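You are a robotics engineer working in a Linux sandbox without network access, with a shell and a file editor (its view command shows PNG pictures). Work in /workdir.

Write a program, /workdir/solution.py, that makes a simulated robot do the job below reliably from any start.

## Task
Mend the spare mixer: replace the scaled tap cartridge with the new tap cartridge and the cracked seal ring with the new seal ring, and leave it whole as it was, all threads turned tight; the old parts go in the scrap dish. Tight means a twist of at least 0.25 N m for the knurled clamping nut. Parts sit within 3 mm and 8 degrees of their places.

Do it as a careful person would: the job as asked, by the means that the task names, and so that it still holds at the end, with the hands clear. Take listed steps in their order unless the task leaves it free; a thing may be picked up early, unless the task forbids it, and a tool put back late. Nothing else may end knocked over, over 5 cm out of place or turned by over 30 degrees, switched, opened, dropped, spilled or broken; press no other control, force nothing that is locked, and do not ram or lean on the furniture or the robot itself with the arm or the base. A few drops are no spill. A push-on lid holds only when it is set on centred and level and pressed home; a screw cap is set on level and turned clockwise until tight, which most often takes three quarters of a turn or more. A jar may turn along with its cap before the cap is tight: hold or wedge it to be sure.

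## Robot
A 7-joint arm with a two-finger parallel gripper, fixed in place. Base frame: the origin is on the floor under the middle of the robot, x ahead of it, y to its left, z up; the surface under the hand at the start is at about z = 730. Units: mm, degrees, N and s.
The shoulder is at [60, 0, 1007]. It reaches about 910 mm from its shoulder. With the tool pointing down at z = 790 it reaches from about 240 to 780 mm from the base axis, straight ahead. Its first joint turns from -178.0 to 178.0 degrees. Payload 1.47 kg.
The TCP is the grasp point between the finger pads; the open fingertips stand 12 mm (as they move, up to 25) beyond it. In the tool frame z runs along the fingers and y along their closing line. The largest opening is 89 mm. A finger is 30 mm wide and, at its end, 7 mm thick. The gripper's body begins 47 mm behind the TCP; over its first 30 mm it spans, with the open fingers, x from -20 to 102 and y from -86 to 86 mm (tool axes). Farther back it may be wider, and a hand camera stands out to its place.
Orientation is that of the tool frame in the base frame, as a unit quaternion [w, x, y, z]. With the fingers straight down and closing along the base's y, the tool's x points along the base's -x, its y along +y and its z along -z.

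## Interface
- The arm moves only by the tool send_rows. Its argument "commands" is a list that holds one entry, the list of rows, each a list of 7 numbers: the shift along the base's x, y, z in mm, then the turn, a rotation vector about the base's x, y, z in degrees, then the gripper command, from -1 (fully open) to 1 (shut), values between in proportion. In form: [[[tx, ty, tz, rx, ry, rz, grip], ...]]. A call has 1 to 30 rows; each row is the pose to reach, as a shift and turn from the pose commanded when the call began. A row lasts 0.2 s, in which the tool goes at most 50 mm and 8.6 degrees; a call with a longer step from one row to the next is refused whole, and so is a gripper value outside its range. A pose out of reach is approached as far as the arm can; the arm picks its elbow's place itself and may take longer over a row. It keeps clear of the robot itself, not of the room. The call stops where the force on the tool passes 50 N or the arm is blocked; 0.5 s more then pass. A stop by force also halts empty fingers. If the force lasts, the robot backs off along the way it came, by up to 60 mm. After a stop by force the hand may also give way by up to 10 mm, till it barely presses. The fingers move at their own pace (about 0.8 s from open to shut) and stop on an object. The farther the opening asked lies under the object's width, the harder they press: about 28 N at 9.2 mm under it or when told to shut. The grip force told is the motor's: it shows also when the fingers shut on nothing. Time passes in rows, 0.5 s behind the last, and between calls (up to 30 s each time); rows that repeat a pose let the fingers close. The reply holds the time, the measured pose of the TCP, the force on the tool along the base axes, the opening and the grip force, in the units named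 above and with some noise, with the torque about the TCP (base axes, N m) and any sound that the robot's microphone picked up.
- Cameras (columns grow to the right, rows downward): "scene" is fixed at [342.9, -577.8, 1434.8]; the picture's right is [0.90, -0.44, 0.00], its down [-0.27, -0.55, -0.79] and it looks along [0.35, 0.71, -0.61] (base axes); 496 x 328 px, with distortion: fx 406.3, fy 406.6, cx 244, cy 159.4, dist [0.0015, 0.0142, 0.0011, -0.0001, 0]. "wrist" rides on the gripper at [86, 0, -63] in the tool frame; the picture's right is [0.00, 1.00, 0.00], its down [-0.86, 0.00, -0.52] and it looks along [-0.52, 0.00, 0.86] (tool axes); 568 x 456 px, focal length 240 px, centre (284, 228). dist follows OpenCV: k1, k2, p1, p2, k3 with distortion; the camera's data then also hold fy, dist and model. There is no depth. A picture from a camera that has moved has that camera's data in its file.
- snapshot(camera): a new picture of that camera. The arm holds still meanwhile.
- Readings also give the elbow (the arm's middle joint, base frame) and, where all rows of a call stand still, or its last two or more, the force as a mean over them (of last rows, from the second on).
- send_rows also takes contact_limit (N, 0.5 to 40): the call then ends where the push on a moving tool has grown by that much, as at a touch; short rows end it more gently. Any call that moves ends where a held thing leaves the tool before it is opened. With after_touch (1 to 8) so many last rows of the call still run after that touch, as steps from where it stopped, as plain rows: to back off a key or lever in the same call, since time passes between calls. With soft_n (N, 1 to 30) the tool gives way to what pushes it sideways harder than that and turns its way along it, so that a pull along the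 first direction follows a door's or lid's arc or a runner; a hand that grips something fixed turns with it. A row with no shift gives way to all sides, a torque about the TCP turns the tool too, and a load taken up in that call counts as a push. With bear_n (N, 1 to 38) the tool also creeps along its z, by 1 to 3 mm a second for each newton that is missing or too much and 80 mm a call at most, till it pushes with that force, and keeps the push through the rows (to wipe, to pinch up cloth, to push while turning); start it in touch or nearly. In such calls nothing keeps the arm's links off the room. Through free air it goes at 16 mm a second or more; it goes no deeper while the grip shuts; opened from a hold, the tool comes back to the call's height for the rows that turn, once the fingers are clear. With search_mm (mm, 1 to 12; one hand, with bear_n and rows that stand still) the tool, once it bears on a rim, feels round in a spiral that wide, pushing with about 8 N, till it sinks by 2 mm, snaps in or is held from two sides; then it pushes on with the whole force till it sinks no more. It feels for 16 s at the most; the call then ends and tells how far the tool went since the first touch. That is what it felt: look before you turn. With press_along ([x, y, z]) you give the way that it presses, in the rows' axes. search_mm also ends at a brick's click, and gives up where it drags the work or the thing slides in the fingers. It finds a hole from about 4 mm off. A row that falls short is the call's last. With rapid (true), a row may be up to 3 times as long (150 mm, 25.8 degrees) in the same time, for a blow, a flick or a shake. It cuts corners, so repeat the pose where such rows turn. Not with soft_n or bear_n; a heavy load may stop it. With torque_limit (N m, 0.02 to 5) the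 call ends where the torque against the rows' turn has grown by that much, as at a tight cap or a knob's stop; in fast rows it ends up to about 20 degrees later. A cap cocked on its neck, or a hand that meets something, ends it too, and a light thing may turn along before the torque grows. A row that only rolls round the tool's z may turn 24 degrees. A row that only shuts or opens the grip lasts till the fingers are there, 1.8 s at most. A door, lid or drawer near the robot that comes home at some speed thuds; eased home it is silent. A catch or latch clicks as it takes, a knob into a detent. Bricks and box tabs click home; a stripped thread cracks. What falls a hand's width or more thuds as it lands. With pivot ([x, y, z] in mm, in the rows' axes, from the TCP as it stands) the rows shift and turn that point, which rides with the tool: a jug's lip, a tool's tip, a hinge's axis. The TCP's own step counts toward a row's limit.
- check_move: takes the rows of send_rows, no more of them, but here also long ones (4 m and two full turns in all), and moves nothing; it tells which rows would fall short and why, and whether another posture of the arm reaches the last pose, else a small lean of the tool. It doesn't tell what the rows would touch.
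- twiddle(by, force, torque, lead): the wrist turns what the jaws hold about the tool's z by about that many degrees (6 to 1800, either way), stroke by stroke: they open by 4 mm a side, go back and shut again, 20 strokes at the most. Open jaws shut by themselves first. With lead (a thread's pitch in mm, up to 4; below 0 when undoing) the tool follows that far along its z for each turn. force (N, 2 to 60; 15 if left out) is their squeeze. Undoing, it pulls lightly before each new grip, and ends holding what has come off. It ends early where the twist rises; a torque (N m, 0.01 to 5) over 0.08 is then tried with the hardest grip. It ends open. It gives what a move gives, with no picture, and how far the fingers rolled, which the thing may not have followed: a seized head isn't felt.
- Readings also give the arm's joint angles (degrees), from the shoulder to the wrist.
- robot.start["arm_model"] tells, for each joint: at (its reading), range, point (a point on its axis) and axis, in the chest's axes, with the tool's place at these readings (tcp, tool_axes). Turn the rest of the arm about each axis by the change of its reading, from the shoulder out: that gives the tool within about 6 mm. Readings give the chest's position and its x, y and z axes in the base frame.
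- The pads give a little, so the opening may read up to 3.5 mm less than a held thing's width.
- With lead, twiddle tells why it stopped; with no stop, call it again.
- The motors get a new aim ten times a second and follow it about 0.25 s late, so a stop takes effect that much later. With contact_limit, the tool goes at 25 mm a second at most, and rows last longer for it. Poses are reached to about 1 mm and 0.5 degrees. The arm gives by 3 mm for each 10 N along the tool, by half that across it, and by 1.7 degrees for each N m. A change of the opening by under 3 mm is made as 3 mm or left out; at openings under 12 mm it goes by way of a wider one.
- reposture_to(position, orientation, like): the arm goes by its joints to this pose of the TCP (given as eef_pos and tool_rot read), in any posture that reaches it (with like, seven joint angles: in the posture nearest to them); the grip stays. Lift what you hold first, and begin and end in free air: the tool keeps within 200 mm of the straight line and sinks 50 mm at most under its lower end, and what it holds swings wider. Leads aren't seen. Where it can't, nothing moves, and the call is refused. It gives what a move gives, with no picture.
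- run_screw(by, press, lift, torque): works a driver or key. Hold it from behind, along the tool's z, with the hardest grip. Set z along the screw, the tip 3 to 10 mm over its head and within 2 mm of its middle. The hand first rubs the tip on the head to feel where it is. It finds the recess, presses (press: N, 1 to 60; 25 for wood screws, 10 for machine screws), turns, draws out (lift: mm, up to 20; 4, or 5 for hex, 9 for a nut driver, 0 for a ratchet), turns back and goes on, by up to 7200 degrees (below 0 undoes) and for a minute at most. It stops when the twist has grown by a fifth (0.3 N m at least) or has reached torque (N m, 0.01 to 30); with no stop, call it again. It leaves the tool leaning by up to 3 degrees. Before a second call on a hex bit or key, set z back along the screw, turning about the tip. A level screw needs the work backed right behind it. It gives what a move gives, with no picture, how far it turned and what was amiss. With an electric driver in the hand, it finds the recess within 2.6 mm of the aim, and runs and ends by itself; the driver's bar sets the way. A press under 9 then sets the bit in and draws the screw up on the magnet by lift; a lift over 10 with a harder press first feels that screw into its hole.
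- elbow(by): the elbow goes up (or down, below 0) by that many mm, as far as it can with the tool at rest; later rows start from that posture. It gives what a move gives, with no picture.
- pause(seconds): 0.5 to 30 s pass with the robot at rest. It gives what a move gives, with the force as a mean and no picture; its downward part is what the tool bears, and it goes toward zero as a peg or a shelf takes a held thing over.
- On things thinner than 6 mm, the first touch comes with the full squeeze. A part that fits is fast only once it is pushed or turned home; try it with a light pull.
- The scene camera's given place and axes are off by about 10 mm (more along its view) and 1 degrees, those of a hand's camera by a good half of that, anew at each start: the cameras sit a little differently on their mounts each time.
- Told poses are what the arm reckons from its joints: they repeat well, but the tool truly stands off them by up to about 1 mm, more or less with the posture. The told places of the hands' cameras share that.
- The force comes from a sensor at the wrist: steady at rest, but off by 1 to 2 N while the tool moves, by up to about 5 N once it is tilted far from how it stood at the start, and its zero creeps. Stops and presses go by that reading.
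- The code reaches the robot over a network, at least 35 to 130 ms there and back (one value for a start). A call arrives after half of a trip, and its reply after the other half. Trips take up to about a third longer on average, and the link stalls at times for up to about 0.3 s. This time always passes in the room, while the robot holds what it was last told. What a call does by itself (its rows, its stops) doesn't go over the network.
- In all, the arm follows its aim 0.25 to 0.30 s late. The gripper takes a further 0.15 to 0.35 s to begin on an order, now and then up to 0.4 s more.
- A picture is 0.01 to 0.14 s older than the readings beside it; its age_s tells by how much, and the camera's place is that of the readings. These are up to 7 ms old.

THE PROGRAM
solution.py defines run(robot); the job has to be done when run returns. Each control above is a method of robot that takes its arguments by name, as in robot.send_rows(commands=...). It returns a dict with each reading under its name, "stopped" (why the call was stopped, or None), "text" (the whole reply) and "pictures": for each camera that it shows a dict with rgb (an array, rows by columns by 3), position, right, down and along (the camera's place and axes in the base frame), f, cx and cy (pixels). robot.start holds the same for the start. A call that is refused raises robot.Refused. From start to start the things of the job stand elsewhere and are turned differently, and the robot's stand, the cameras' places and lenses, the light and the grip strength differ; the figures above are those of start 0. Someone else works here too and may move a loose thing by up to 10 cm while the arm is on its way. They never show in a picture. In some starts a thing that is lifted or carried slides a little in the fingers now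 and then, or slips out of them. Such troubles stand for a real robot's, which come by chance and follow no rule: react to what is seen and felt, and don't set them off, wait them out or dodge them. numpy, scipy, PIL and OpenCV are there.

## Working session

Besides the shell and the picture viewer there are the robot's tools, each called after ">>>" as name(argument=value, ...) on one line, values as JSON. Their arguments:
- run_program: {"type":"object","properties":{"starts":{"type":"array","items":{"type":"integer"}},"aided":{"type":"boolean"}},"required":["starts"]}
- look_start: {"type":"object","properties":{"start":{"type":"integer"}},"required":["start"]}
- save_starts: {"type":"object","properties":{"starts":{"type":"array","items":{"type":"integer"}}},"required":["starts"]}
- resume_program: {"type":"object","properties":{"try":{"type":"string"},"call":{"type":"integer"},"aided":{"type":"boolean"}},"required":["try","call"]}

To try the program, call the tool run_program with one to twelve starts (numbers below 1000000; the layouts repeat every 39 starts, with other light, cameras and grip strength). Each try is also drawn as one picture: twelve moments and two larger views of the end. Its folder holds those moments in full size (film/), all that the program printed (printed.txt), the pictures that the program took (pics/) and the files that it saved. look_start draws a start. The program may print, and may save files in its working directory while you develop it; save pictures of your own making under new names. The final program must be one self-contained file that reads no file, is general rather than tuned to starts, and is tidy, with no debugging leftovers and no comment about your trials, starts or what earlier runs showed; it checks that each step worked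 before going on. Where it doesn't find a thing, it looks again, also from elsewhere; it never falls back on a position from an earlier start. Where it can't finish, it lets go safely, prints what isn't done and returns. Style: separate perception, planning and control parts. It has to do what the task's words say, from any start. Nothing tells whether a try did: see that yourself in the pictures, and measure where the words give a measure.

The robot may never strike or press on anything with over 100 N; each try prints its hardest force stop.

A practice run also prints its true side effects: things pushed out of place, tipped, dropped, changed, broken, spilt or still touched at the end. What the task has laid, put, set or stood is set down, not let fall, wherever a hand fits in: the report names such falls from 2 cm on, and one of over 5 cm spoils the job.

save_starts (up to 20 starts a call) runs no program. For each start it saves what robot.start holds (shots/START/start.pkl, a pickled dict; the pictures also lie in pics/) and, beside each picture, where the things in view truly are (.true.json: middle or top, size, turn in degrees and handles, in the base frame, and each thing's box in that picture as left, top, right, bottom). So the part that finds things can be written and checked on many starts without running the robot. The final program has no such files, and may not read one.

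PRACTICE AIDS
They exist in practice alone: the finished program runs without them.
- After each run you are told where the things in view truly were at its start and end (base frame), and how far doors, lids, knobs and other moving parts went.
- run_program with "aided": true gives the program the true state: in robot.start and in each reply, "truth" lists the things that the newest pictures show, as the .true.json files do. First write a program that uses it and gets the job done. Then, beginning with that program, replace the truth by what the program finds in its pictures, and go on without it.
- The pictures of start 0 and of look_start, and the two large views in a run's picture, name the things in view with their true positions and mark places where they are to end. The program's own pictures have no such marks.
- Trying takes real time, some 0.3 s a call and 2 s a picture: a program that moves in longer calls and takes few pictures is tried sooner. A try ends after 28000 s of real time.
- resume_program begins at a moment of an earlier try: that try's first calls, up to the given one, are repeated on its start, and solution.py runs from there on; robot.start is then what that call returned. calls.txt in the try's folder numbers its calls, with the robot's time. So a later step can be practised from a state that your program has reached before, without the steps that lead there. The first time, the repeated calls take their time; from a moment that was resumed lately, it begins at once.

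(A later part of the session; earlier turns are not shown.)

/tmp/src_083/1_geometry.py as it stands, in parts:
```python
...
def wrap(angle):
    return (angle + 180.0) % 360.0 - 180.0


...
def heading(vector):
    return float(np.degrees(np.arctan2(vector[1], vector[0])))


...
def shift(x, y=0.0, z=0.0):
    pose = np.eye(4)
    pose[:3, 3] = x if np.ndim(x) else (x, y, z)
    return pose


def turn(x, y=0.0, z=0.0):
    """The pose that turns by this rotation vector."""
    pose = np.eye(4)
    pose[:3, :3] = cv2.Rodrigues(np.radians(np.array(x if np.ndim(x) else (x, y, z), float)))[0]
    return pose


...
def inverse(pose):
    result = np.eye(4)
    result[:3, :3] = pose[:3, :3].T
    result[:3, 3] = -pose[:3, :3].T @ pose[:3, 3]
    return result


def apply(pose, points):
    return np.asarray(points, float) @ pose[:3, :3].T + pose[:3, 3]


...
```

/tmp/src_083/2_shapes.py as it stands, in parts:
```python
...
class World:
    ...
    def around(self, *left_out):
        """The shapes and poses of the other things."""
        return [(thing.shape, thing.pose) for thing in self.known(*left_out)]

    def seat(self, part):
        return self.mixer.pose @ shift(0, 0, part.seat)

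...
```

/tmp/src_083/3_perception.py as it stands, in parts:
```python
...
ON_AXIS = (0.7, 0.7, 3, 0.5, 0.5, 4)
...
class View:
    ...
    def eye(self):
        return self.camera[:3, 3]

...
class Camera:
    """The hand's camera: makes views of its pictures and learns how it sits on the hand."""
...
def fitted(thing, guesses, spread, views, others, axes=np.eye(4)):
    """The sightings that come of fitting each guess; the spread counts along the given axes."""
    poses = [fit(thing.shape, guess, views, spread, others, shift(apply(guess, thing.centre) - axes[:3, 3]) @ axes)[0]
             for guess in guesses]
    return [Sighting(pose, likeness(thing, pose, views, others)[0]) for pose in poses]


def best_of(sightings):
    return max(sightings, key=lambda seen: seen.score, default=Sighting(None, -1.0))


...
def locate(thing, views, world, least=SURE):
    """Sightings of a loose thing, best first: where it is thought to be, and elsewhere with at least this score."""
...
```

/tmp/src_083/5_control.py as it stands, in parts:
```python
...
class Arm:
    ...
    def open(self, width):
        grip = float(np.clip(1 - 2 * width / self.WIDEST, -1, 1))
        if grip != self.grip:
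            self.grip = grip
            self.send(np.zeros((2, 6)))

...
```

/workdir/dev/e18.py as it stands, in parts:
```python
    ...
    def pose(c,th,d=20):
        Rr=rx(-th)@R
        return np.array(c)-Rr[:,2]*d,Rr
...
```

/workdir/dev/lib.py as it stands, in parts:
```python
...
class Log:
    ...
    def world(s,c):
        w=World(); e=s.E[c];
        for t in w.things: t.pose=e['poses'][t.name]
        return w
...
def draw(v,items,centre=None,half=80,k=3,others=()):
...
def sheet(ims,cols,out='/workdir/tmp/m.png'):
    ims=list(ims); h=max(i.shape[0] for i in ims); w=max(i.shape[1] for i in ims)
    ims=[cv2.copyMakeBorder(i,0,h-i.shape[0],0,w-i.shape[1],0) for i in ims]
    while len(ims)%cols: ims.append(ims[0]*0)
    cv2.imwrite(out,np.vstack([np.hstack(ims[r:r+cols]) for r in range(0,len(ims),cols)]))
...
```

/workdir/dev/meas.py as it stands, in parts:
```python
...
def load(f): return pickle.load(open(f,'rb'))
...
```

View /workdir/tmp/m.png

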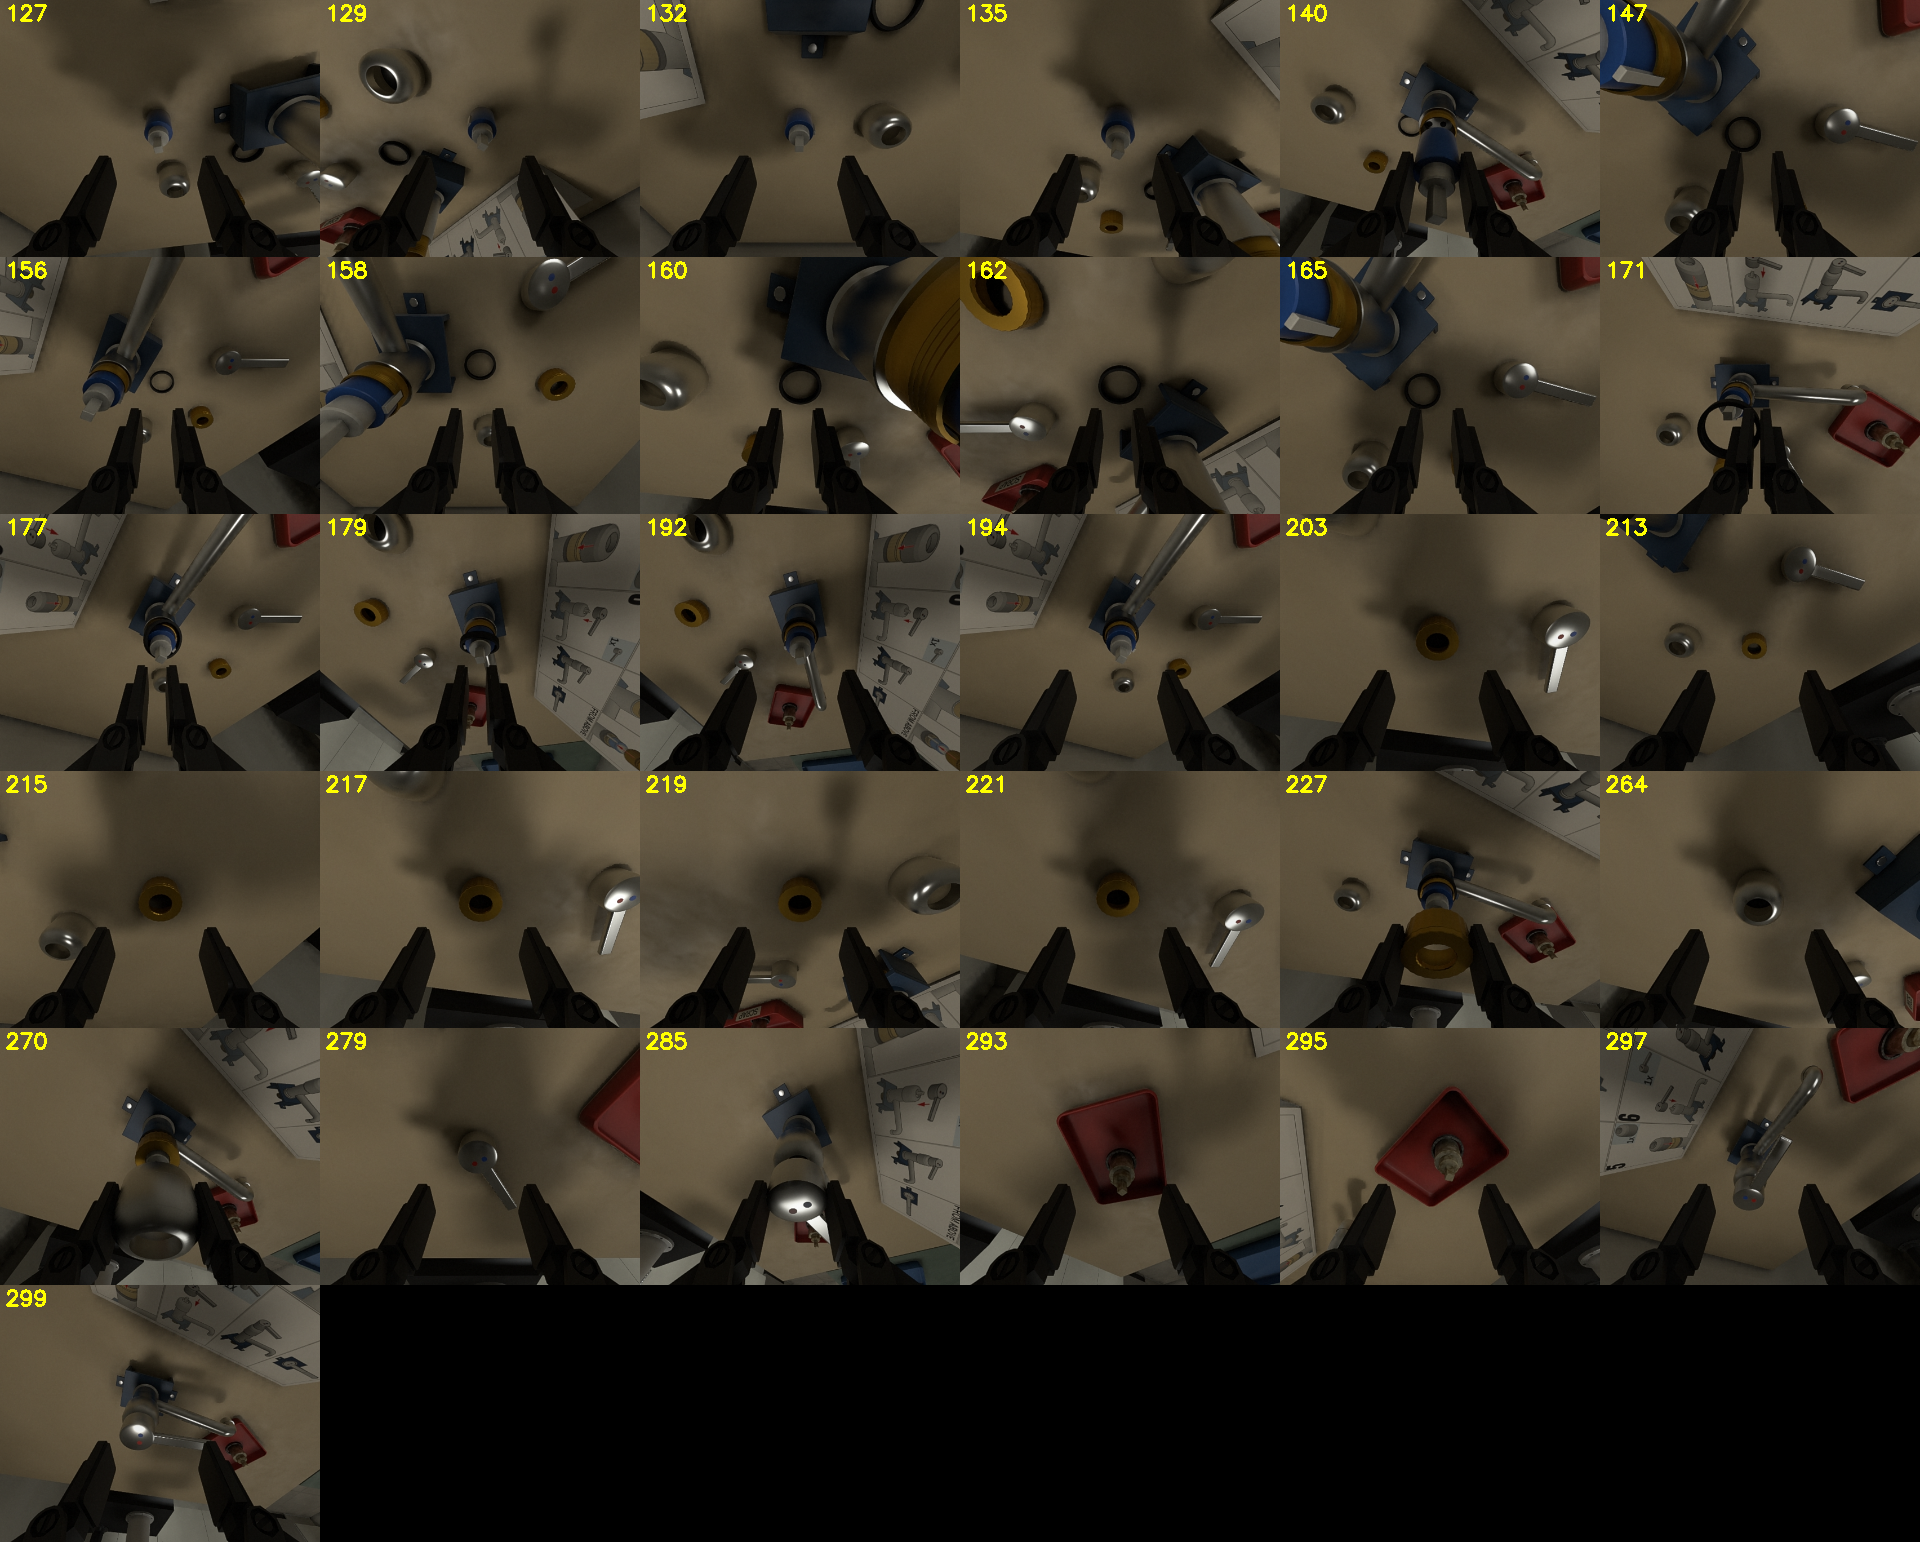

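```bash
cd /workdir; cat > solution.py <<'E'
def run(robot):
    def show(r):
        print(r['eef_pos'], r['tool_rot'], r['width'], [(t['name'], t.get('centre'), t.get('yaw'), t.get('tilt')) for t in r.get('truth') or [] if any(k in t['name'] for k in ('handle','new tap','dome'))])
    show(robot.snapshot(camera='wrist'))
    show(robot.snapshot(camera='scene'))
E
```

```text
(no output)
```

>>> resume_program(try="085_start177", call=285, aided=true)

```text
start 177: the program crashed; ended at 681 s after 1 calls; force stops 0; side effects: tap handle is still touched; picture: runs/087_start177/film.png
truly, at the start (base frame, mm): new tap cartridge middle [678.0, 256.0, 764.0], turned -91.0 degrees; new seal ring middle [588.0, 128.0, 734.0], turned -146.0 degrees; dome cover middle [665.0, 107.0, 854.0], turned -90.0 degrees; tap handle middle [665.0, 68.0, 889.0], turned -90.0 degrees; scrap dish top [566.0, -169.0, 734.0], turned -119.0 degrees
truly, at the end (base frame, mm): new tap cartridge middle [664.0, 108.0, 856.0], turned -90.0 degrees; dome cover middle [665.0, 108.0, 854.0], turned -89.0 degrees; tap handle middle [668.0, 69.0, 906.0], turned -85.0 degrees; scaled tap cartridge middle [556.0, -181.0, 768.0], turned -89.0 degrees; cracked seal ring middle [557.0, -181.0, 738.0], turned -89.0 degrees; tap leaflet middle [874.0, 11.0, 863.0], turned -97.0 degrees; scrap dish middle [566.0, -169.0, 744.0], turned -119.0 degrees
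Traceback (most recent call last):
  File "solution.py", line 4, in run
    show(robot.snapshot(camera='wrist'))
    ~~~~^^^^^^^^^^^^^^^^^^^^^^^^^^^^^^^^
  File "solution.py", line 3, in show
    print(r['eef_pos'], r['tool_rot'], r['width'], [(t['name'], t.get('centre'), t.get('yaw'), t.get('tilt')) for t in r.get('truth') or [] if any(k in t['name'] for k in ('handle','new tap','dome'))])
          ~^^^^^^^^^^^
KeyError: 'eef_pos'
```

```bash
cd /workdir; cat > solution.py <<'E'
def run(robot):
    r = robot.send_rows(commands=[[[0, 0, 0, 0, 0, 0, 1 if robot.start.get('gripper_force', 0) > 10 else -0.4]]])
    print(r['eef_pos'], r['tool_rot'], r['width'])
    r = robot.snapshot(camera='wrist')
    print([t for t in r.get('truth') or [] if 'handle' in t['name']])
E
python - <<'E'
import json,glob,numpy as np
snaps=[int(l.split()[0]) for l in open('/workdir/runs/085_start177/calls.txt') if 'snapshot' in l]
files=sorted(glob.glob('/workdir/runs/085_start177/pics/*.json'))
for c in (279,285):
    f=files[snaps.index(c)+2]; d=json.load(open(f)); print(c,f,d['position'],np.degrees(np.arctan2(d['right'][1],d['right'][0])))
E
grep -n "def held_pose" -A28 src/3_perception.py; grep -n "def check_hold" -A14 src/6_skills.py; grep -n "def grasp(" -A50 src/6_skills.py
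```

```text
279 /workdir/runs/085_start177/pics/324_wrist.json [601.3, 32.4, 893.5] -89.79373608480994
285 /workdir/runs/085_start177/pics/330_wrist.json [707.1, 182.2, 996.2] -29.025665714900047
452:def held_pose(part, tool, hold, view, others):
453-    """A sighting of a held part: as it was taken, unless it has plainly slid in the fingers."""
454-    guesses = [tool @ turned_about(hold, (0, 0, 15), (0, tilt, 0)) for tilt in range(-30, 31, 5)]
455-    shifts = lattice(spread_over(-5, 5, 0.8), (0,), spread_over(-8, 13, 0.8)) @ tool[:3, :3].T
456-    slid = best_of(fitted(part, likeliest(part, guesses, shifts, [view], others), IN_HAND, [view], others, tool))
457-    kept = likeness(part, tool @ hold, [view], others, grid(0.7, 0.7) @ view.camera[:3, :3].T).max()
458-    unlikely = 0.01 * max(0.0, np.linalg.norm(turn_between(tool @ hold, slid.pose)) - 15)
459-    return slid if slid.score - unlikely > max(SURE, kept + 0.12) else Sighting(tool @ hold, kept)
460-
461-
462-def search_card(views, world):
463-    """Look for the card, which faces the robot from somewhere behind the mixer."""
464-    mixer = world.mixer.pose[:3, 3]
465-    ahead = upright(*mixer, heading(mixer))
466-    poses = [ahead @ upright(130, aside, 0, yaw) for aside in (-200, 0, 200) for yaw in range(-45, 46, 4)]
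467-    return best_of(poses_on_table(world.card, poses, 110, views, world))
468-
469-
470-def rib_contrast(pose, views, others):
471-    """How plainly a blue cartridge's pale rib shows where this pose has it; None if that side is not seen."""
472-    rib, contrasts = heading(-pose[:3, 1]), []
473-    points = np.array([pose[:3, 3] + radius * level(rib + aside) + UP * z
474-                       for aside, radius in ((-20, 17.3), (0, 19.0), (20, 17.3)) for z in (29, 32, 35, 37)])
475-    for view in views:
476-        if (abs(wrap(rib - heading(view.eye - pose[:3, 3]))) < 55 and view.shows(points).all()
477-                and not hidden_by([*view.hand, *others], points, view.eye).any()):
478-            one, middle, other = read_at(view.blueness, view.project(points)).reshape(3, -1).mean(axis=1)
479-            contrasts.append(min(one, other) - middle)
480-    return max(contrasts, default=None)
312:    def check_hold(self, view):
313-        """See whether the part has slid in the fingers."""
314-        part, hold = next(iter(self.load.items()))
315-        seen = held_pose(part, self.arm.tool, hold, view, self.world.around())
316-        slide = inverse(self.arm.tool) @ seen.pose @ inverse(hold)
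317-        self.load = {thing: slide @ pose for thing, pose in self.load.items()}
318-
319-    def regrip(self, roll):
320-        """Take a new grip on a part that stays where it is, with the wrist at this roll."""
321-        self.arm.open(self.grip.width + 11)
322-        self.arm.spin(self.arm.roll - roll)
323-        self.arm.shut()
324-        self.check_grip()
325-
326-    def let_go(self):
223:    def grasp(self, part, grip, tool):
224-        """Close the fingers on a part that is known to be where the tool pose expects it."""
225-        entry = backed_off(tool, part, grip.opening)
226-        self.arm.open(grip.opening)
227-        self.go(entry)
228-        self.arm.feel(tool, 5, 3.0)
229-        if self.arm.is_at(tool, 4.5):
230-            self.arm.shut()
231-            if abs(self.arm.width - grip.width) < 3.5:
232-                self.load, self.grip, part.pose = {part: hold_of(part, grip, self.arm.tool)}, grip, None
233-                self.shoves[part] = 0
234-                return
235-            self.arm.open(grip.opening)
236-        self.arm.feel(entry, 10, 4.0)
237-        self.world.mistakes.append((part, part.pose))
238-        self.world.misses.append(tool)
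239-        self.world.doubt(part, part.pose)
240-        raise Trouble(f"the fingers did not get hold of the {part.name}")
241-
242-    def grasp_in_place(self, part, grip):
243-        """Take hold of a part that is on the mixer: along its axis, unless it leans too far for that."""
244-        world = self.world
245-        plans = ((grip, tool) for _, tool in grasps(part, grip, (0,), world))
246-        slanting = (transfer(part, free_spots(part, world, rest), world) for rest in part.rests)
247-        plan = next(filter(None, itertools.chain(plans, slanting if tilt_of(part.pose) > 10 else ())), None)
248-        if plan is None:
249-            world.doubt(part, part.pose)
250-            raise Trouble(f"the hand can't get at the {part.name}")
251-        self.grasp(part, *plan)
252-
253-    def take(self, part, goals, identify=None):
254-        """Pick a loose part up so that it can go to one of the goals; tell whether there is such a way.
255-
256-        Where its turn takes several looks to identify, that holds for as long as it stays in its place.
257-        """
258-        for _ in range(4):
259-            plan = transfer(part, goals, self.world)
260-            if plan is None:
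261-                return False
262-            (grip, tool), planned = plan, part.pose
263-            self.arm.open(grip.opening)
264-            self.go(low_lookout(backed_off(tool, part, grip.opening), self.hand(), self.world.known()))
265-            self.find(part, [self.look()])
266-            if identify and apart(planned, part.pose) < 4:
267-                part.pose = shift((part.pose - planned)[:3, 3]) @ planned
268-            if is_near(planned, part.pose, 6, 12):
269-                self.grasp(part, grip, part.pose @ inverse(planned) @ tool)
270-                self.lift_clear()
271-                return True
272-            if identify:
273-                identify(part)
```

>>> resume_program(try="085_start177", call=279, aided=true)

```text
start 177: the program ran to its end; ended at 669 s after 2 calls; force stops 0; side effects: none; picture: runs/088_start177/film.png
truly, at the start (base frame, mm): new tap cartridge middle [678.0, 256.0, 764.0], turned -91.0 degrees; new seal ring middle [588.0, 128.0, 734.0], turned -146.0 degrees; dome cover middle [665.0, 107.0, 854.0], turned -90.0 degrees; tap handle middle [665.0, 68.0, 889.0], turned -90.0 degrees; scrap dish top [566.0, -169.0, 734.0], turned -119.0 degrees
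truly, at the end (base frame, mm): new tap cartridge middle [664.0, 108.0, 856.0], turned -90.0 degrees; dome cover middle [665.0, 108.0, 854.0], turned -89.0 degrees; tap handle middle [481.0, 13.0, 743.0], turned -150.0 degrees; scaled tap cartridge middle [556.0, -181.0, 768.0], turned -89.0 degrees; cracked seal ring middle [557.0, -181.0, 738.0], turned -89.0 degrees; scrap dish middle [566.0, -169.0, 744.0], turned -119.0 degrees; tap leaflet middle [874.0, 11.0, 863.0], turned -97.0 degrees
[514.9, 32.3, 830.2] [0.0, 1.0, 0.002, 0.002] 63.5
[{'name': 'tap handle', 'centre': [481.0, 13.0, 743.0], 'size': [122.0, 44.0, 26.0], 'yaw': -150.0, 'tilt': 0, 'foot_top_z': [730.0, 756.0]}]
```

```bash
cd /workdir; cat > tmp/h177.py <<'E'
exec(open('/workdir/dev/lib.py').read())
L=Log('086_start177'); ks=sorted(L.E); k=ks[-6]; w=L.world(k); e=L.E[k]
print([ (k,[n for n,_ in L.E[k]['load']]) for k in ks[-8:]])
d0=json.load(open(e['png'][:-3]+'json'))
def campose(d):
    P=np.eye(4); P[:3,0],P[:3,1],P[:3,2],P[:3,3]=d['right'],d['down'],d['along'],d['position']; return P
nominal=inverse(e['tool'])@campose(d0)
def view(n,opening,load=()):
    p=f'/workdir/runs/085_start177/pics/{n}_wrist.png'; d=json.load(open(p[:-3]+'json')); d['rgb']=cv2.imread(p)[:,:,::-1]
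    tool=campose(d)@inverse(nominal); cam=Camera.__new__(Camera); cam.mount=L.final; cam.table_colour=e['table']
    v=cam.view(d,tool,opening,load); v.rgb=d['rgb']; v.name=str(n); v.tool=tool; return v
v=view(324,63.5); h=w.handle
true=shift(481,13,743)@turn(0,0,-150)@shift(-h.centre); true[2,3]=730
for dy in (-4,-2,0,2,4):
    h.pose=true@turn(0,0,dy)
    r=locate(h,[v],w); print(dy, r and ['%.2f'%r[0].score, r[0].pose[:3,3], heading(r[0].pose[:3,0])])
h.pose=None
a=draw(v,[(h.shape,r[0].pose)],true[:3,3]+(-30,-15,10),90,4)
v2=view(330,44); t2=shift(668,69,906)@turn(0,0,-85)@shift(-h.centre)
b=draw(v2,[(h.shape,t2@turn(0,0,-5))],t2[:3,3]+(0,-20,10),120,3)
sheet([a,b],2)
E
python tmp/h177.py; grep -n "^def locate" -A32 src/3_perception.py; grep -n "^def fitted" -A42 src/3_perception.py; grep -n "IN_HAND\b\|ON_AXIS\b" src/*.py | head; grep -n "def handle_shape" -A8 src/2_shapes.py
```

```text
[(227, []), (233, ['dome cover']), (242, []), (248, ['handle']), (255, []), (257, []), (259, []), (261, [])]
-4 ['0.55', array([514.83,  32.7 , 730.  ]), -150.65146167433957]
-2 ['0.55', array([514.83,  32.7 , 730.  ]), -150.6529425679001]
0 ['0.55', array([514.84,  32.69, 730.  ]), -150.65051098439966]
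2 ['0.55', array([514.83,  32.7 , 730.  ]), -150.65226063433767]
4 ['0.55', array([514.83,  32.7 , 730.  ]), -150.6517252785933]
417:def locate(thing, views, world, least=SURE):
418-    """Sightings of a loose thing, best first: where it is thought to be, and elsewhere with at least this score."""
419-    near = far = best_of([])
420-    if thing.pose is not None and not world.on_mixer(thing):
421-        near = sighting_near(thing, thing.pose, views, world)
422-    if near.score < PLAIN:
423-        far = search_table(thing, views, world, thing.last_place, near.score < 0.3 or tilt_of(near.pose) > 30)
424-    return [far] * int(far.score >= max(least, near.score + 0.08)) + [near] * int(near.score >= min(least, LIKELY))
425-
426-
427-def showing_through(part, pose, views, things):
428-    """How well the pictures show those edges of the things that the part would hide at this pose."""
429-    scores = [np.zeros(20)]
430-    for view, thing in itertools.product(views, things):
431-        others = [(other.shape, other.pose) for other in things if other is not thing]
432-        points, normals = view.outline(thing.shape, thing.pose, others)
433-        points = apply(thing.pose, points)
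434-        behind = hidden_by([(part.shape, pose)], points, view.eye)
435-        scores.append(view.agreement(view.project(points[behind]), normals[behind], 0.5))
436-    return max(0.0, float(np.concatenate(scores).mean()))
437-
438-
439-def pose_on_mixer(part, yaw, views, world):
440-    """The best sighting of a part that rests somehow on top of the mixer, turned by about this yaw."""
441-    middle = world.seat(part)[:3, 3] + part.centre[2] * UP
442-    guesses = [shift(middle) @ turn(lean) @ upright(0, 0, -part.centre[2], yaw + more)
443-               for lean in leans((12, 24, 36, 48)) for more in ((0,) if part.round else (-20, 0, 20))]
444-    aside = np.arange(-9, 9.1, 1.5)
445-    shifts = lattice(aside, aside, np.arange(0, max(168 - part.seat, 25), 1.5))
446-    stack = [thing for thing in world.stack() if thing is not part]
447-    others = world.around(part)
448-    sightings = fitted(part, likeliest(part, guesses, shifts, views, others), ANYHOW, views, others)
449-    return best_of(Sighting(pose, score - 0.5 * showing_through(part, pose, views, stack)) for pose, score in sightings)
300:def fitted(thing, guesses, spread, views, others, axes=np.eye(4)):
301-    """The sightings that come of fitting each guess; the spread counts along the given axes."""
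302-    poses = [fit(thing.shape, guess, views, spread, others, shift(apply(guess, thing.centre) - axes[:3, 3]) @ axes)[0]
303-             for guess in guesses]
304-    return [Sighting(pose, likeness(thing, pose, views, others)[0]) for pose in poses]
305-
306-
307-def best_of(sightings):
308-    return max(sightings, key=lambda seen: seen.score, default=Sighting(None, -1.0))
309-
310-
311-def wholeness(thing, pose, views, others):
312-    """How well both of a thing's main solids show: some straight edge may pass for one of them."""
313-    product = 1.0
314-    for index in (0, 1):
315-        rest, scores = thing.shape[:index] + thing.shape[index + 1:], [np.full(10, 0.15)]
316-        for view in views:
317-            points, normals = view.outline([thing.shape[index]], pose, [(rest, pose), *others])
318-            scores.append(view.agreement(view.project(apply(pose, points)), normals, 0.5))
319-        product *= max(0.0, np.concatenate(scores).mean())
320-    return np.sqrt(product)
321-
322-
323-def plainness(thing, pose, views, world):
324-    """The likeness of a loose thing, on a scale that is the same for all things."""
325-    others = world.around(thing)
326-    score = likeness(thing, pose, views, others)[0]
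327-    if thing is world.handle:
328-        score = min(score, wholeness(thing, pose, views, others))
329-    return score * FAINTNESS.get(thing.colour, 1.0)
330-
331-
332-def poses_on_table(thing, guesses, reach, views, world):
333-    """Sightings of a thing that lies within this reach of one of the guesses."""
334-    size = min((view.pixel_size(guess[:3, 3]) for view in views for guess in guesses), default=1.0)
335-    others = world.around(thing)
336-    guesses = likeliest(thing, guesses, grid(reach, max(1.5 * size, reach / 20)), views, others,
337-                        odds=lambda pose: np.sqrt(in_sight(thing, pose, views, others)) if thing.grips else 1.0)
338-    if thing.round:
339-        guesses += likeliest(thing, guesses, grid(14 * size, 0.7 * size), views, others, 0.5)
340-    elif thing.grips:
341-        guesses = [likeliest(thing, [turned_about(guess, guess[:3, 3], (0, 0, yaw)) for yaw in range(-9, 10, 3)],
342-                             grid(6 * size, size), views, others)[0] for guess in guesses]
src/3_perception.py:8:ON_AXIS = (0.7, 0.7, 3, 0.5, 0.5, 4)
src/3_perception.py:10:IN_HAND = (1, 0.2, 1, 0.2, 3, 2)
src/3_perception.py:456:    slid = best_of(fitted(part, likeliest(part, guesses, shifts, [view], others), IN_HAND, [view], others, tool))
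src/7_job.py:291:        pose, score = fitted(world.handle, [seat], ON_AXIS, views, world.around(world.handle))[0]
34:def handle_shape():
35-    dots = [rod(2.7, 1, shift(4, side, 25), rims=(2,)) for side in (-6, 6)]
36-    return [Lathe([(0, 0), (21.9, 0), (21.9, 19), (21, 24.6), (12, 25.5), (0, 25.5)], (1, 3), (1,)),
37-            Block((20, -7, 17.5), (99, 7, 23.3), ("top", "foot")),
38-            Block((-4.7, -4.7, 0), (4.7, 4.7, 5), ("foot",)), *dots]
39-
40-
41-def dome_shape():
42-    return [Lathe([(25, 0), (26.6, 0), (26.6, 24), (25, 32), (21.5, 38), (15, 41), (13.5, 41),
```

View /workdir/tmp/m.png

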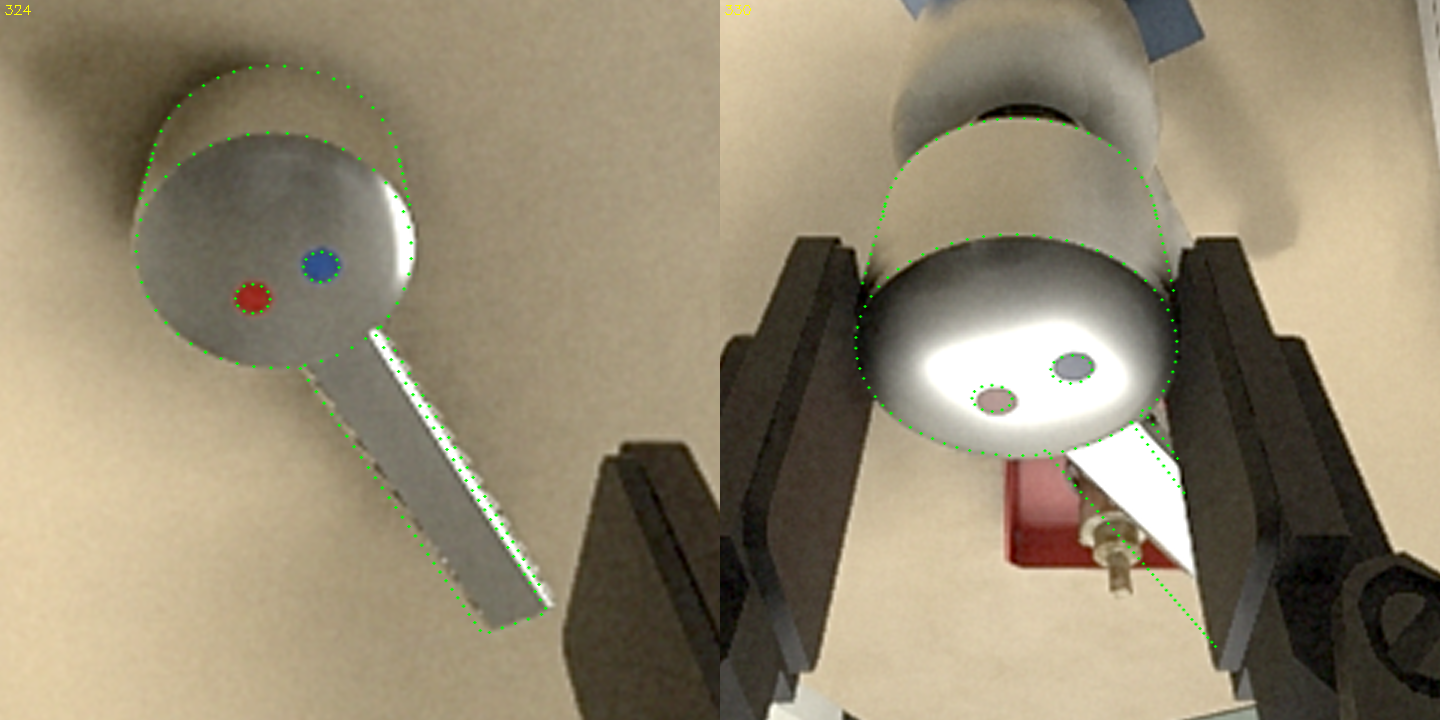

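```bash
cd /workdir; sed -n 1,16p src/3_perception.py; grep -n "^def fit(" -A44 src/3_perception.py; cat > tmp/hyaw.py <<'E'
import os; os.environ['OMP_NUM_THREADS']=os.environ['OPENBLAS_NUM_THREADS']='1'
exec(open('/workdir/dev/lib.py').read())
import multiprocessing as mp
def one(d):
    try: L=Log(os.path.basename(d))
    except Exception: return None
    if 'mended' not in open(d+'/printed.txt').read(): return None
    ks=sorted(L.E); w=L.world(ks[-1]); h=w.handle; seat=w.seat(h)
    t0=next((L.E[k]['truth']['tap handle'] for k in ks[:6] if 'tap handle' in L.E[k]['truth']),None); t1=L.E[ks[-1]]['truth'].get('tap handle')
    if not t0 or not t1: return None
    views=[L.view(k,w) for k in ks[-2:]]
    s=best_of(fitted(h,[seat@turn(0,0,y) for y in (-6,-3,0,3,6)],ON_AXIS,views,w.around(h)))
    out=f"{os.path.basename(d)} true dyaw {wrap(t1['yaw']-t0['yaw']):.0f} d {np.linalg.norm(np.array(t1['centre'])-t0['centre']):.1f} seat err {wrap(heading(seat[:3,0])-t0['yaw']):.1f} | seen dyaw {wrap(heading(s.pose[:3,0])-heading(seat[:3,0])):.1f} d {np.linalg.norm(apply(s.pose,h.centre)-apply(seat,h.centre)):.1f} dz {s.pose[2,3]-seat[2,3]:.1f} sc {s.score:.2f}"
    k=[k for k in ks if [n for n,_ in L.E[k]['load']]==['handle']][-1]; w=L.world(k); v=L.view(k,w); hold=v.load[0][1]; h=w.handle; t=L.E[k]['truth'].get('tap handle')
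    if t:
        p=v.tool@hold
        s=best_of(fitted(h,[p@turn(0,0,y) for y in (-6,-3,0,3,6)],(0.3,0.3,0.3,0.3,0.3,4),[v],w.around(),p))
        out+=f" | hand believed {wrap(heading(p[:3,0])-t['yaw']):.1f} fitted {wrap(heading(s.pose[:3,0])-t['yaw']):.1f} sc {s.score:.2f}"
    return out
if __name__=='__main__':
    D=[d for r in sys.argv[1:] for d in sorted(glob.glob(f'/workdir/runs/{r}_*'))]
    with mp.Pool(2) as P:
        for r in P.imap(one,D):
            if r: print(r,flush=True)
E
python tmp/hyaw.py 080 082 084 086
```

```text
# =====================================================================================
# Perception
# =====================================================================================

ON_TABLE = (4, 4, 0, 0, 0, 5)
ON_AXIS = (0.7, 0.7, 3, 0.5, 0.5, 4)
ANYHOW = (2, 2, 2, 4, 4, 4)
IN_HAND = (1, 0.2, 1, 0.2, 3, 2)
HINT, LIKELY, SURE, CONVINCING, PLAIN = 0.14, 0.2, 0.25, 0.33, 0.4
FAINTNESS = {"chrome": 1.35, "mottled": 1.35}

Sighting = namedtuple("Sighting", "pose score")


223:def fit(shape, guess, views, spread, others, frame, mount=None):
224-    """Lay a shape's edges on the pictures, and give its pose and a correction of the cameras.
225-
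226-    Spread is how far the guess may be off along and about the axes of the frame.  With such a
227-    spread for the mount, the views' cameras are corrected as well.
228-    """
229-    prior = 1.0 / np.maximum(np.r_[spread, np.zeros(6) if mount is None else mount], 1e-5) ** 2
230-    cameras = [view.camera for view in views]
231-    state, pose = np.zeros(12), guess
232-    for stage, reach in enumerate((4.0, 3.0, 2.5, 2.0, 1.5)):
233-        sliding = mount is not None and stage == 0
234-        matches = []
235-        for view in views:
236-            points, normals = view.outline(shape, pose, others)
237-            if len(points) >= 6:
238-                pixels = view.project(apply(pose, points))
239-                pixels += best_slide(view, pixels, normals, 16) if sliding else 0
240-                offsets, sure = view.nearest_edges(pixels, normals, reach)
241-                matches.append((view, points, normals, (pixels * normals).sum(axis=1) + offsets, sure))
242-        if not matches:
243-            break
244-        for width in (30.0, 4.0, 2.0) if sliding else (0.6 * reach,) * 3:
245-            rows, misses, weights = (np.concatenate(part) for part in zip(
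246-                *(linearise(nudged(frame, state[:6]), pose, *match) for match in matches)))
247-            weights = weights / (1 + (misses / width) ** 2) ** 2
248-            normal = rows.T @ (rows * weights[:, None])
249-            state -= np.linalg.solve(normal + np.diag(prior), rows.T @ (weights * misses) + prior * state)
250-            pose = nudged(frame, state[:6]) @ inverse(frame) @ guess
251-            if mount is not None:
252-                for view, camera in zip(views, cameras):
253-                    view.camera = nudged(camera, state[6:])
254-    return pose, nudged(np.eye(4), state[6:])
255-
256-
257-def linearise(frame, pose, view, points, normals, targets, sure):
258-    """How far the edge points miss their edges, and how that changes with shape and camera."""
259-    world = apply(pose, points)
260-    local = apply(inverse(view.camera), world)
261-    pull = np.c_[normals, -(normals * local[:, :2]).sum(axis=1) / local[:, 2]] * view.focal / local[:, 2:]
262-    framed = pull @ view.camera[:3, :3].T @ frame[:3, :3]
263-    rows = np.c_[framed, np.radians(np.cross(apply(inverse(frame), world), framed)),
264-                 -pull, -np.radians(np.cross(local, pull))]
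265-    return rows, (view.project(world) * normals).sum(axis=1) - targets, sure
266-
267-
080_start127 true dyaw 1 d 1.0 seat err 0.1 | seen dyaw 0.9 d 0.7 dz 0.1 sc 0.52 | hand believed -0.5 fitted 1.1 sc 0.43
080_start128 true dyaw 2 d 2.2 seat err -0.1 | seen dyaw 1.6 d 1.4 dz -0.2 sc 0.51 | hand believed -0.0 fitted 0.6 sc 0.46
080_start130 true dyaw 1 d 1.0 seat err -0.1 | seen dyaw 1.2 d 0.8 dz 0.2 sc 0.46 | hand believed -3.6 fitted 0.6 sc 0.43
080_start131 true dyaw 2 d 1.0 seat err 0.4 | seen dyaw 1.4 d 1.1 dz -0.1 sc 0.54 | hand believed -1.3 fitted 1.3 sc 0.47
080_start132 true dyaw 2 d 1.0 seat err 0.1 | seen dyaw 1.4 d 0.8 dz -0.0 sc 0.53 | hand believed -1.2 fitted 1.1 sc 0.45
080_start133 true dyaw 1 d 1.0 seat err 0.1 | seen dyaw 0.9 d 0.7 dz 0.2 sc 0.49 | hand believed 0.1 fitted 1.1 sc 0.47
080_start134 true dyaw 0 d 0.0 seat err 0.1 | seen dyaw 0.0 d 0.3 dz 0.4 sc 0.44 | hand believed 0.8 fitted 0.9 sc 0.46
080_start135 true dyaw 1 d 1.0 seat err -0.1 | seen dyaw 0.6 d 0.9 dz -0.3 sc 0.47 | hand believed 0.2 fitted 0.2 sc 0.40
080_start136 true dyaw 0 d 0.0 seat err 0.0 | seen dyaw -0.4 d 0.4 dz -0.0 sc 0.47 | hand believed 0.5 fitted 1.0 sc 0.39
080_start137 true dyaw 1 d 1.0 seat err 0.0 | seen dyaw 1.6 d 1.2 dz 0.2 sc 0.49 | hand believed -0.4 fitted 0.8 sc 0.42
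080_start138 true dyaw 4 d 3.2 seat err 0.1 | seen dyaw 3.7 d 2.4 dz 0.3 sc 0.50 | hand believed -3.0 fitted 1.9 sc 0.33
082_start139 true dyaw -1 d 0.0 seat err 0.2 | seen dyaw -1.3 d 1.6 dz -0.6 sc 0.48 | hand believed 0.2 fitted 0.5 sc 0.45
082_start140 true dyaw 1 d 0.0 seat err -0.2 | seen dyaw 1.0 d 0.8 dz 0.1 sc 0.52 | hand believed -0.1 fitted 1.0 sc 0.43
082_start141 true dyaw -1 d 0.0 seat err 0.1 | seen dyaw -1.0 d 0.7 dz 0.1 sc 0.45 | hand believed -0.1 fitted 0.8 sc 0.37
082_start142 true dyaw -1 d 0.0 seat err 0.0 | seen dyaw -1.0 d 1.1 dz -0.1 sc 0.48 | hand believed -1.2 fitted -0.1 sc 0.40
082_start143 true dyaw 0 d 0.0 seat err 0.2 | seen dyaw 0.5 d 0.4 dz 0.3 sc 0.48 | hand believed -0.1 fitted 1.0 sc 0.44
082_start144 true dyaw 1 d 1.0 seat err -0.0 | seen dyaw 0.9 d 0.6 dz 0.1 sc 0.51 | hand believed -1.2 fitted 1.2 sc 0.39
082_start145 true dyaw -3 d 2.0 seat err 0.1 | seen dyaw -2.9 d 2.0 dz 0.2 sc 0.48 | hand believed 3.2 fitted 1.3 sc 0.25
082_start146 true dyaw 0 d 0.0 seat err 0.0 | seen dyaw -0.6 d 0.4 dz 0.2 sc 0.48 | hand believed -0.3 fitted -0.2 sc 0.48
082_start147 true dyaw -2 d 1.0 seat err -0.2 | seen dyaw -1.8 d 1.1 dz 0.4 sc 0.46 | hand believed 0.8 fitted -0.2 sc 0.48
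082_start148 true dyaw 1 d 1.0 seat err -0.0 | seen dyaw 1.2 d 0.6 dz 0.2 sc 0.46 | hand believed -1.0 fitted 0.7 sc 0.44
082_start149 true dyaw 1 d 1.0 seat err 0.0 | seen dyaw 1.0 d 0.4 dz 0.0 sc 0.52 | hand believed -0.7 fitted 0.3 sc 0.45
082_start150 true dyaw 0 d 0.0 seat err 0.2 | seen dyaw 0.0 d 0.1 dz 0.3 sc 0.41 | hand believed 0.2 fitted 0.9 sc 0.41
084_start1 true dyaw 0 d 0.0 seat err -0.1 | seen dyaw -0.3 d 0.5 dz 0.2 sc 0.51 | hand believed 0.4 fitted 0.5 sc 0.45
084_start157 true dyaw 1 d 1.4 seat err -0.2 | seen dyaw 0.9 d 0.8 dz 0.2 sc 0.47 | hand believed -1.1 fitted 0.9 sc 0.42
086_start176 true dyaw 1 d 0.0 seat err 0.1 | seen dyaw 1.1 d 1.0 dz 0.3 sc 0.44 | hand believed 0.6 fitted 1.6 sc 0.40
086_start177 true dyaw 2 d 1.4 seat err -0.0 | seen dyaw 1.8 d 1.3 dz -0.2 sc 0.49 | hand believed -0.7 fitted 1.6 sc 0.41
```

```bash
cd /workdir; cat > tmp/hyaw2.py <<'E'
import os; os.environ['OMP_NUM_THREADS']=os.environ['OPENBLAS_NUM_THREADS']='1'
exec(open('/workdir/dev/lib.py').read())
import multiprocessing as mp
SP=[(0.3,0.3,0.3,0.3,0.3,4),(0.7,0.7,0.7,0.7,0.7,4),ON_AXIS,(1,1,1,2,2,4),(2,2,2,4,4,4)]
def one(d):
    try: L=Log(os.path.basename(d))
    except Exception: return None
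    if 'mended' not in open(d+'/printed.txt').read(): return None
    ks=sorted(L.E)
    k=[k for k in ks if [n for n,_ in L.E[k]['load']]==['handle']]
    if not k: return None
    k=k[-1]; w=L.world(k); v=L.view(k,w); hold=v.load[0][1]; h=w.handle; t=L.E[k]['truth'].get('tap handle')
    if not t: return None
    p=v.tool@hold; out=[heading(hold[:3,0]),wrap(heading(p[:3,0])-t['yaw'])]; sc=[]
    for sp in SP:
        s=best_of(fitted(h,[p@turn(0,0,y) for y in (-6,-3,0,3,6)],sp,[v],w.around(),p))
        out.append(wrap(heading(s.pose[:3,0])-t['yaw'])); sc.append(s.score)
    return os.path.basename(d),np.array(out),np.array(sc),np.linalg.norm(apply(p,h.centre)-t['centre']),t['tilt']
if __name__=='__main__':
    D=[d for r in sys.argv[1:] for d in sorted(glob.glob(f'/workdir/runs/{r}_*'))]
    with mp.Pool(2) as P: R=[r for r in P.imap(one,D) if r]
    A=np.array([r[1] for r in R]); print(len(A),'mean',A[:,1:].mean(0),'sd',A[:,1:].std(0),'max',np.abs(A[:,1:]).max(0))
    for r in R:
        if np.abs(r[1][1:]).max()>2.2 or r[2].min()<0.3: print(*r)
    print(Counter(np.round(A[:,0]/15)*15))
E
ls -d runs/0[67]* | sed 's/_start.*//' | uniq -c | awk '$1>5{printf "%s ",$2}'; echo; python tmp/hyaw2.py 064 065 066 067 068 069 070 071 072 073 074 075 076 077 078 079 080 082 084 086
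```

```text
runs/060 runs/065 runs/070 runs/071 
57 mean [-0.19  0.71  0.71  0.72  0.7   0.7 ] sd [1.03 0.53 0.47 0.48 0.46 0.46] max [3.63 1.92 1.65 1.63 1.65 1.66]
080_start130 [150.72  -3.63   0.64   0.76   0.78   0.79   0.83] [0.43 0.43 0.43 0.43 0.43] 2.9173245742530862 1
080_start138 [150.29  -3.03   1.92   1.31   1.41   1.01   0.93] [0.33 0.43 0.4  0.44 0.44] 3.510780669910118 3
082_start145 [164.96   3.24   1.3    1.17   1.14   1.04   0.92] [0.25 0.28 0.28 0.3  0.35] 4.094804071338281 4
Counter({150.0: 32, 165.0: 13, 30.0: 5, 180.0: 5, -0.0: 2})
```

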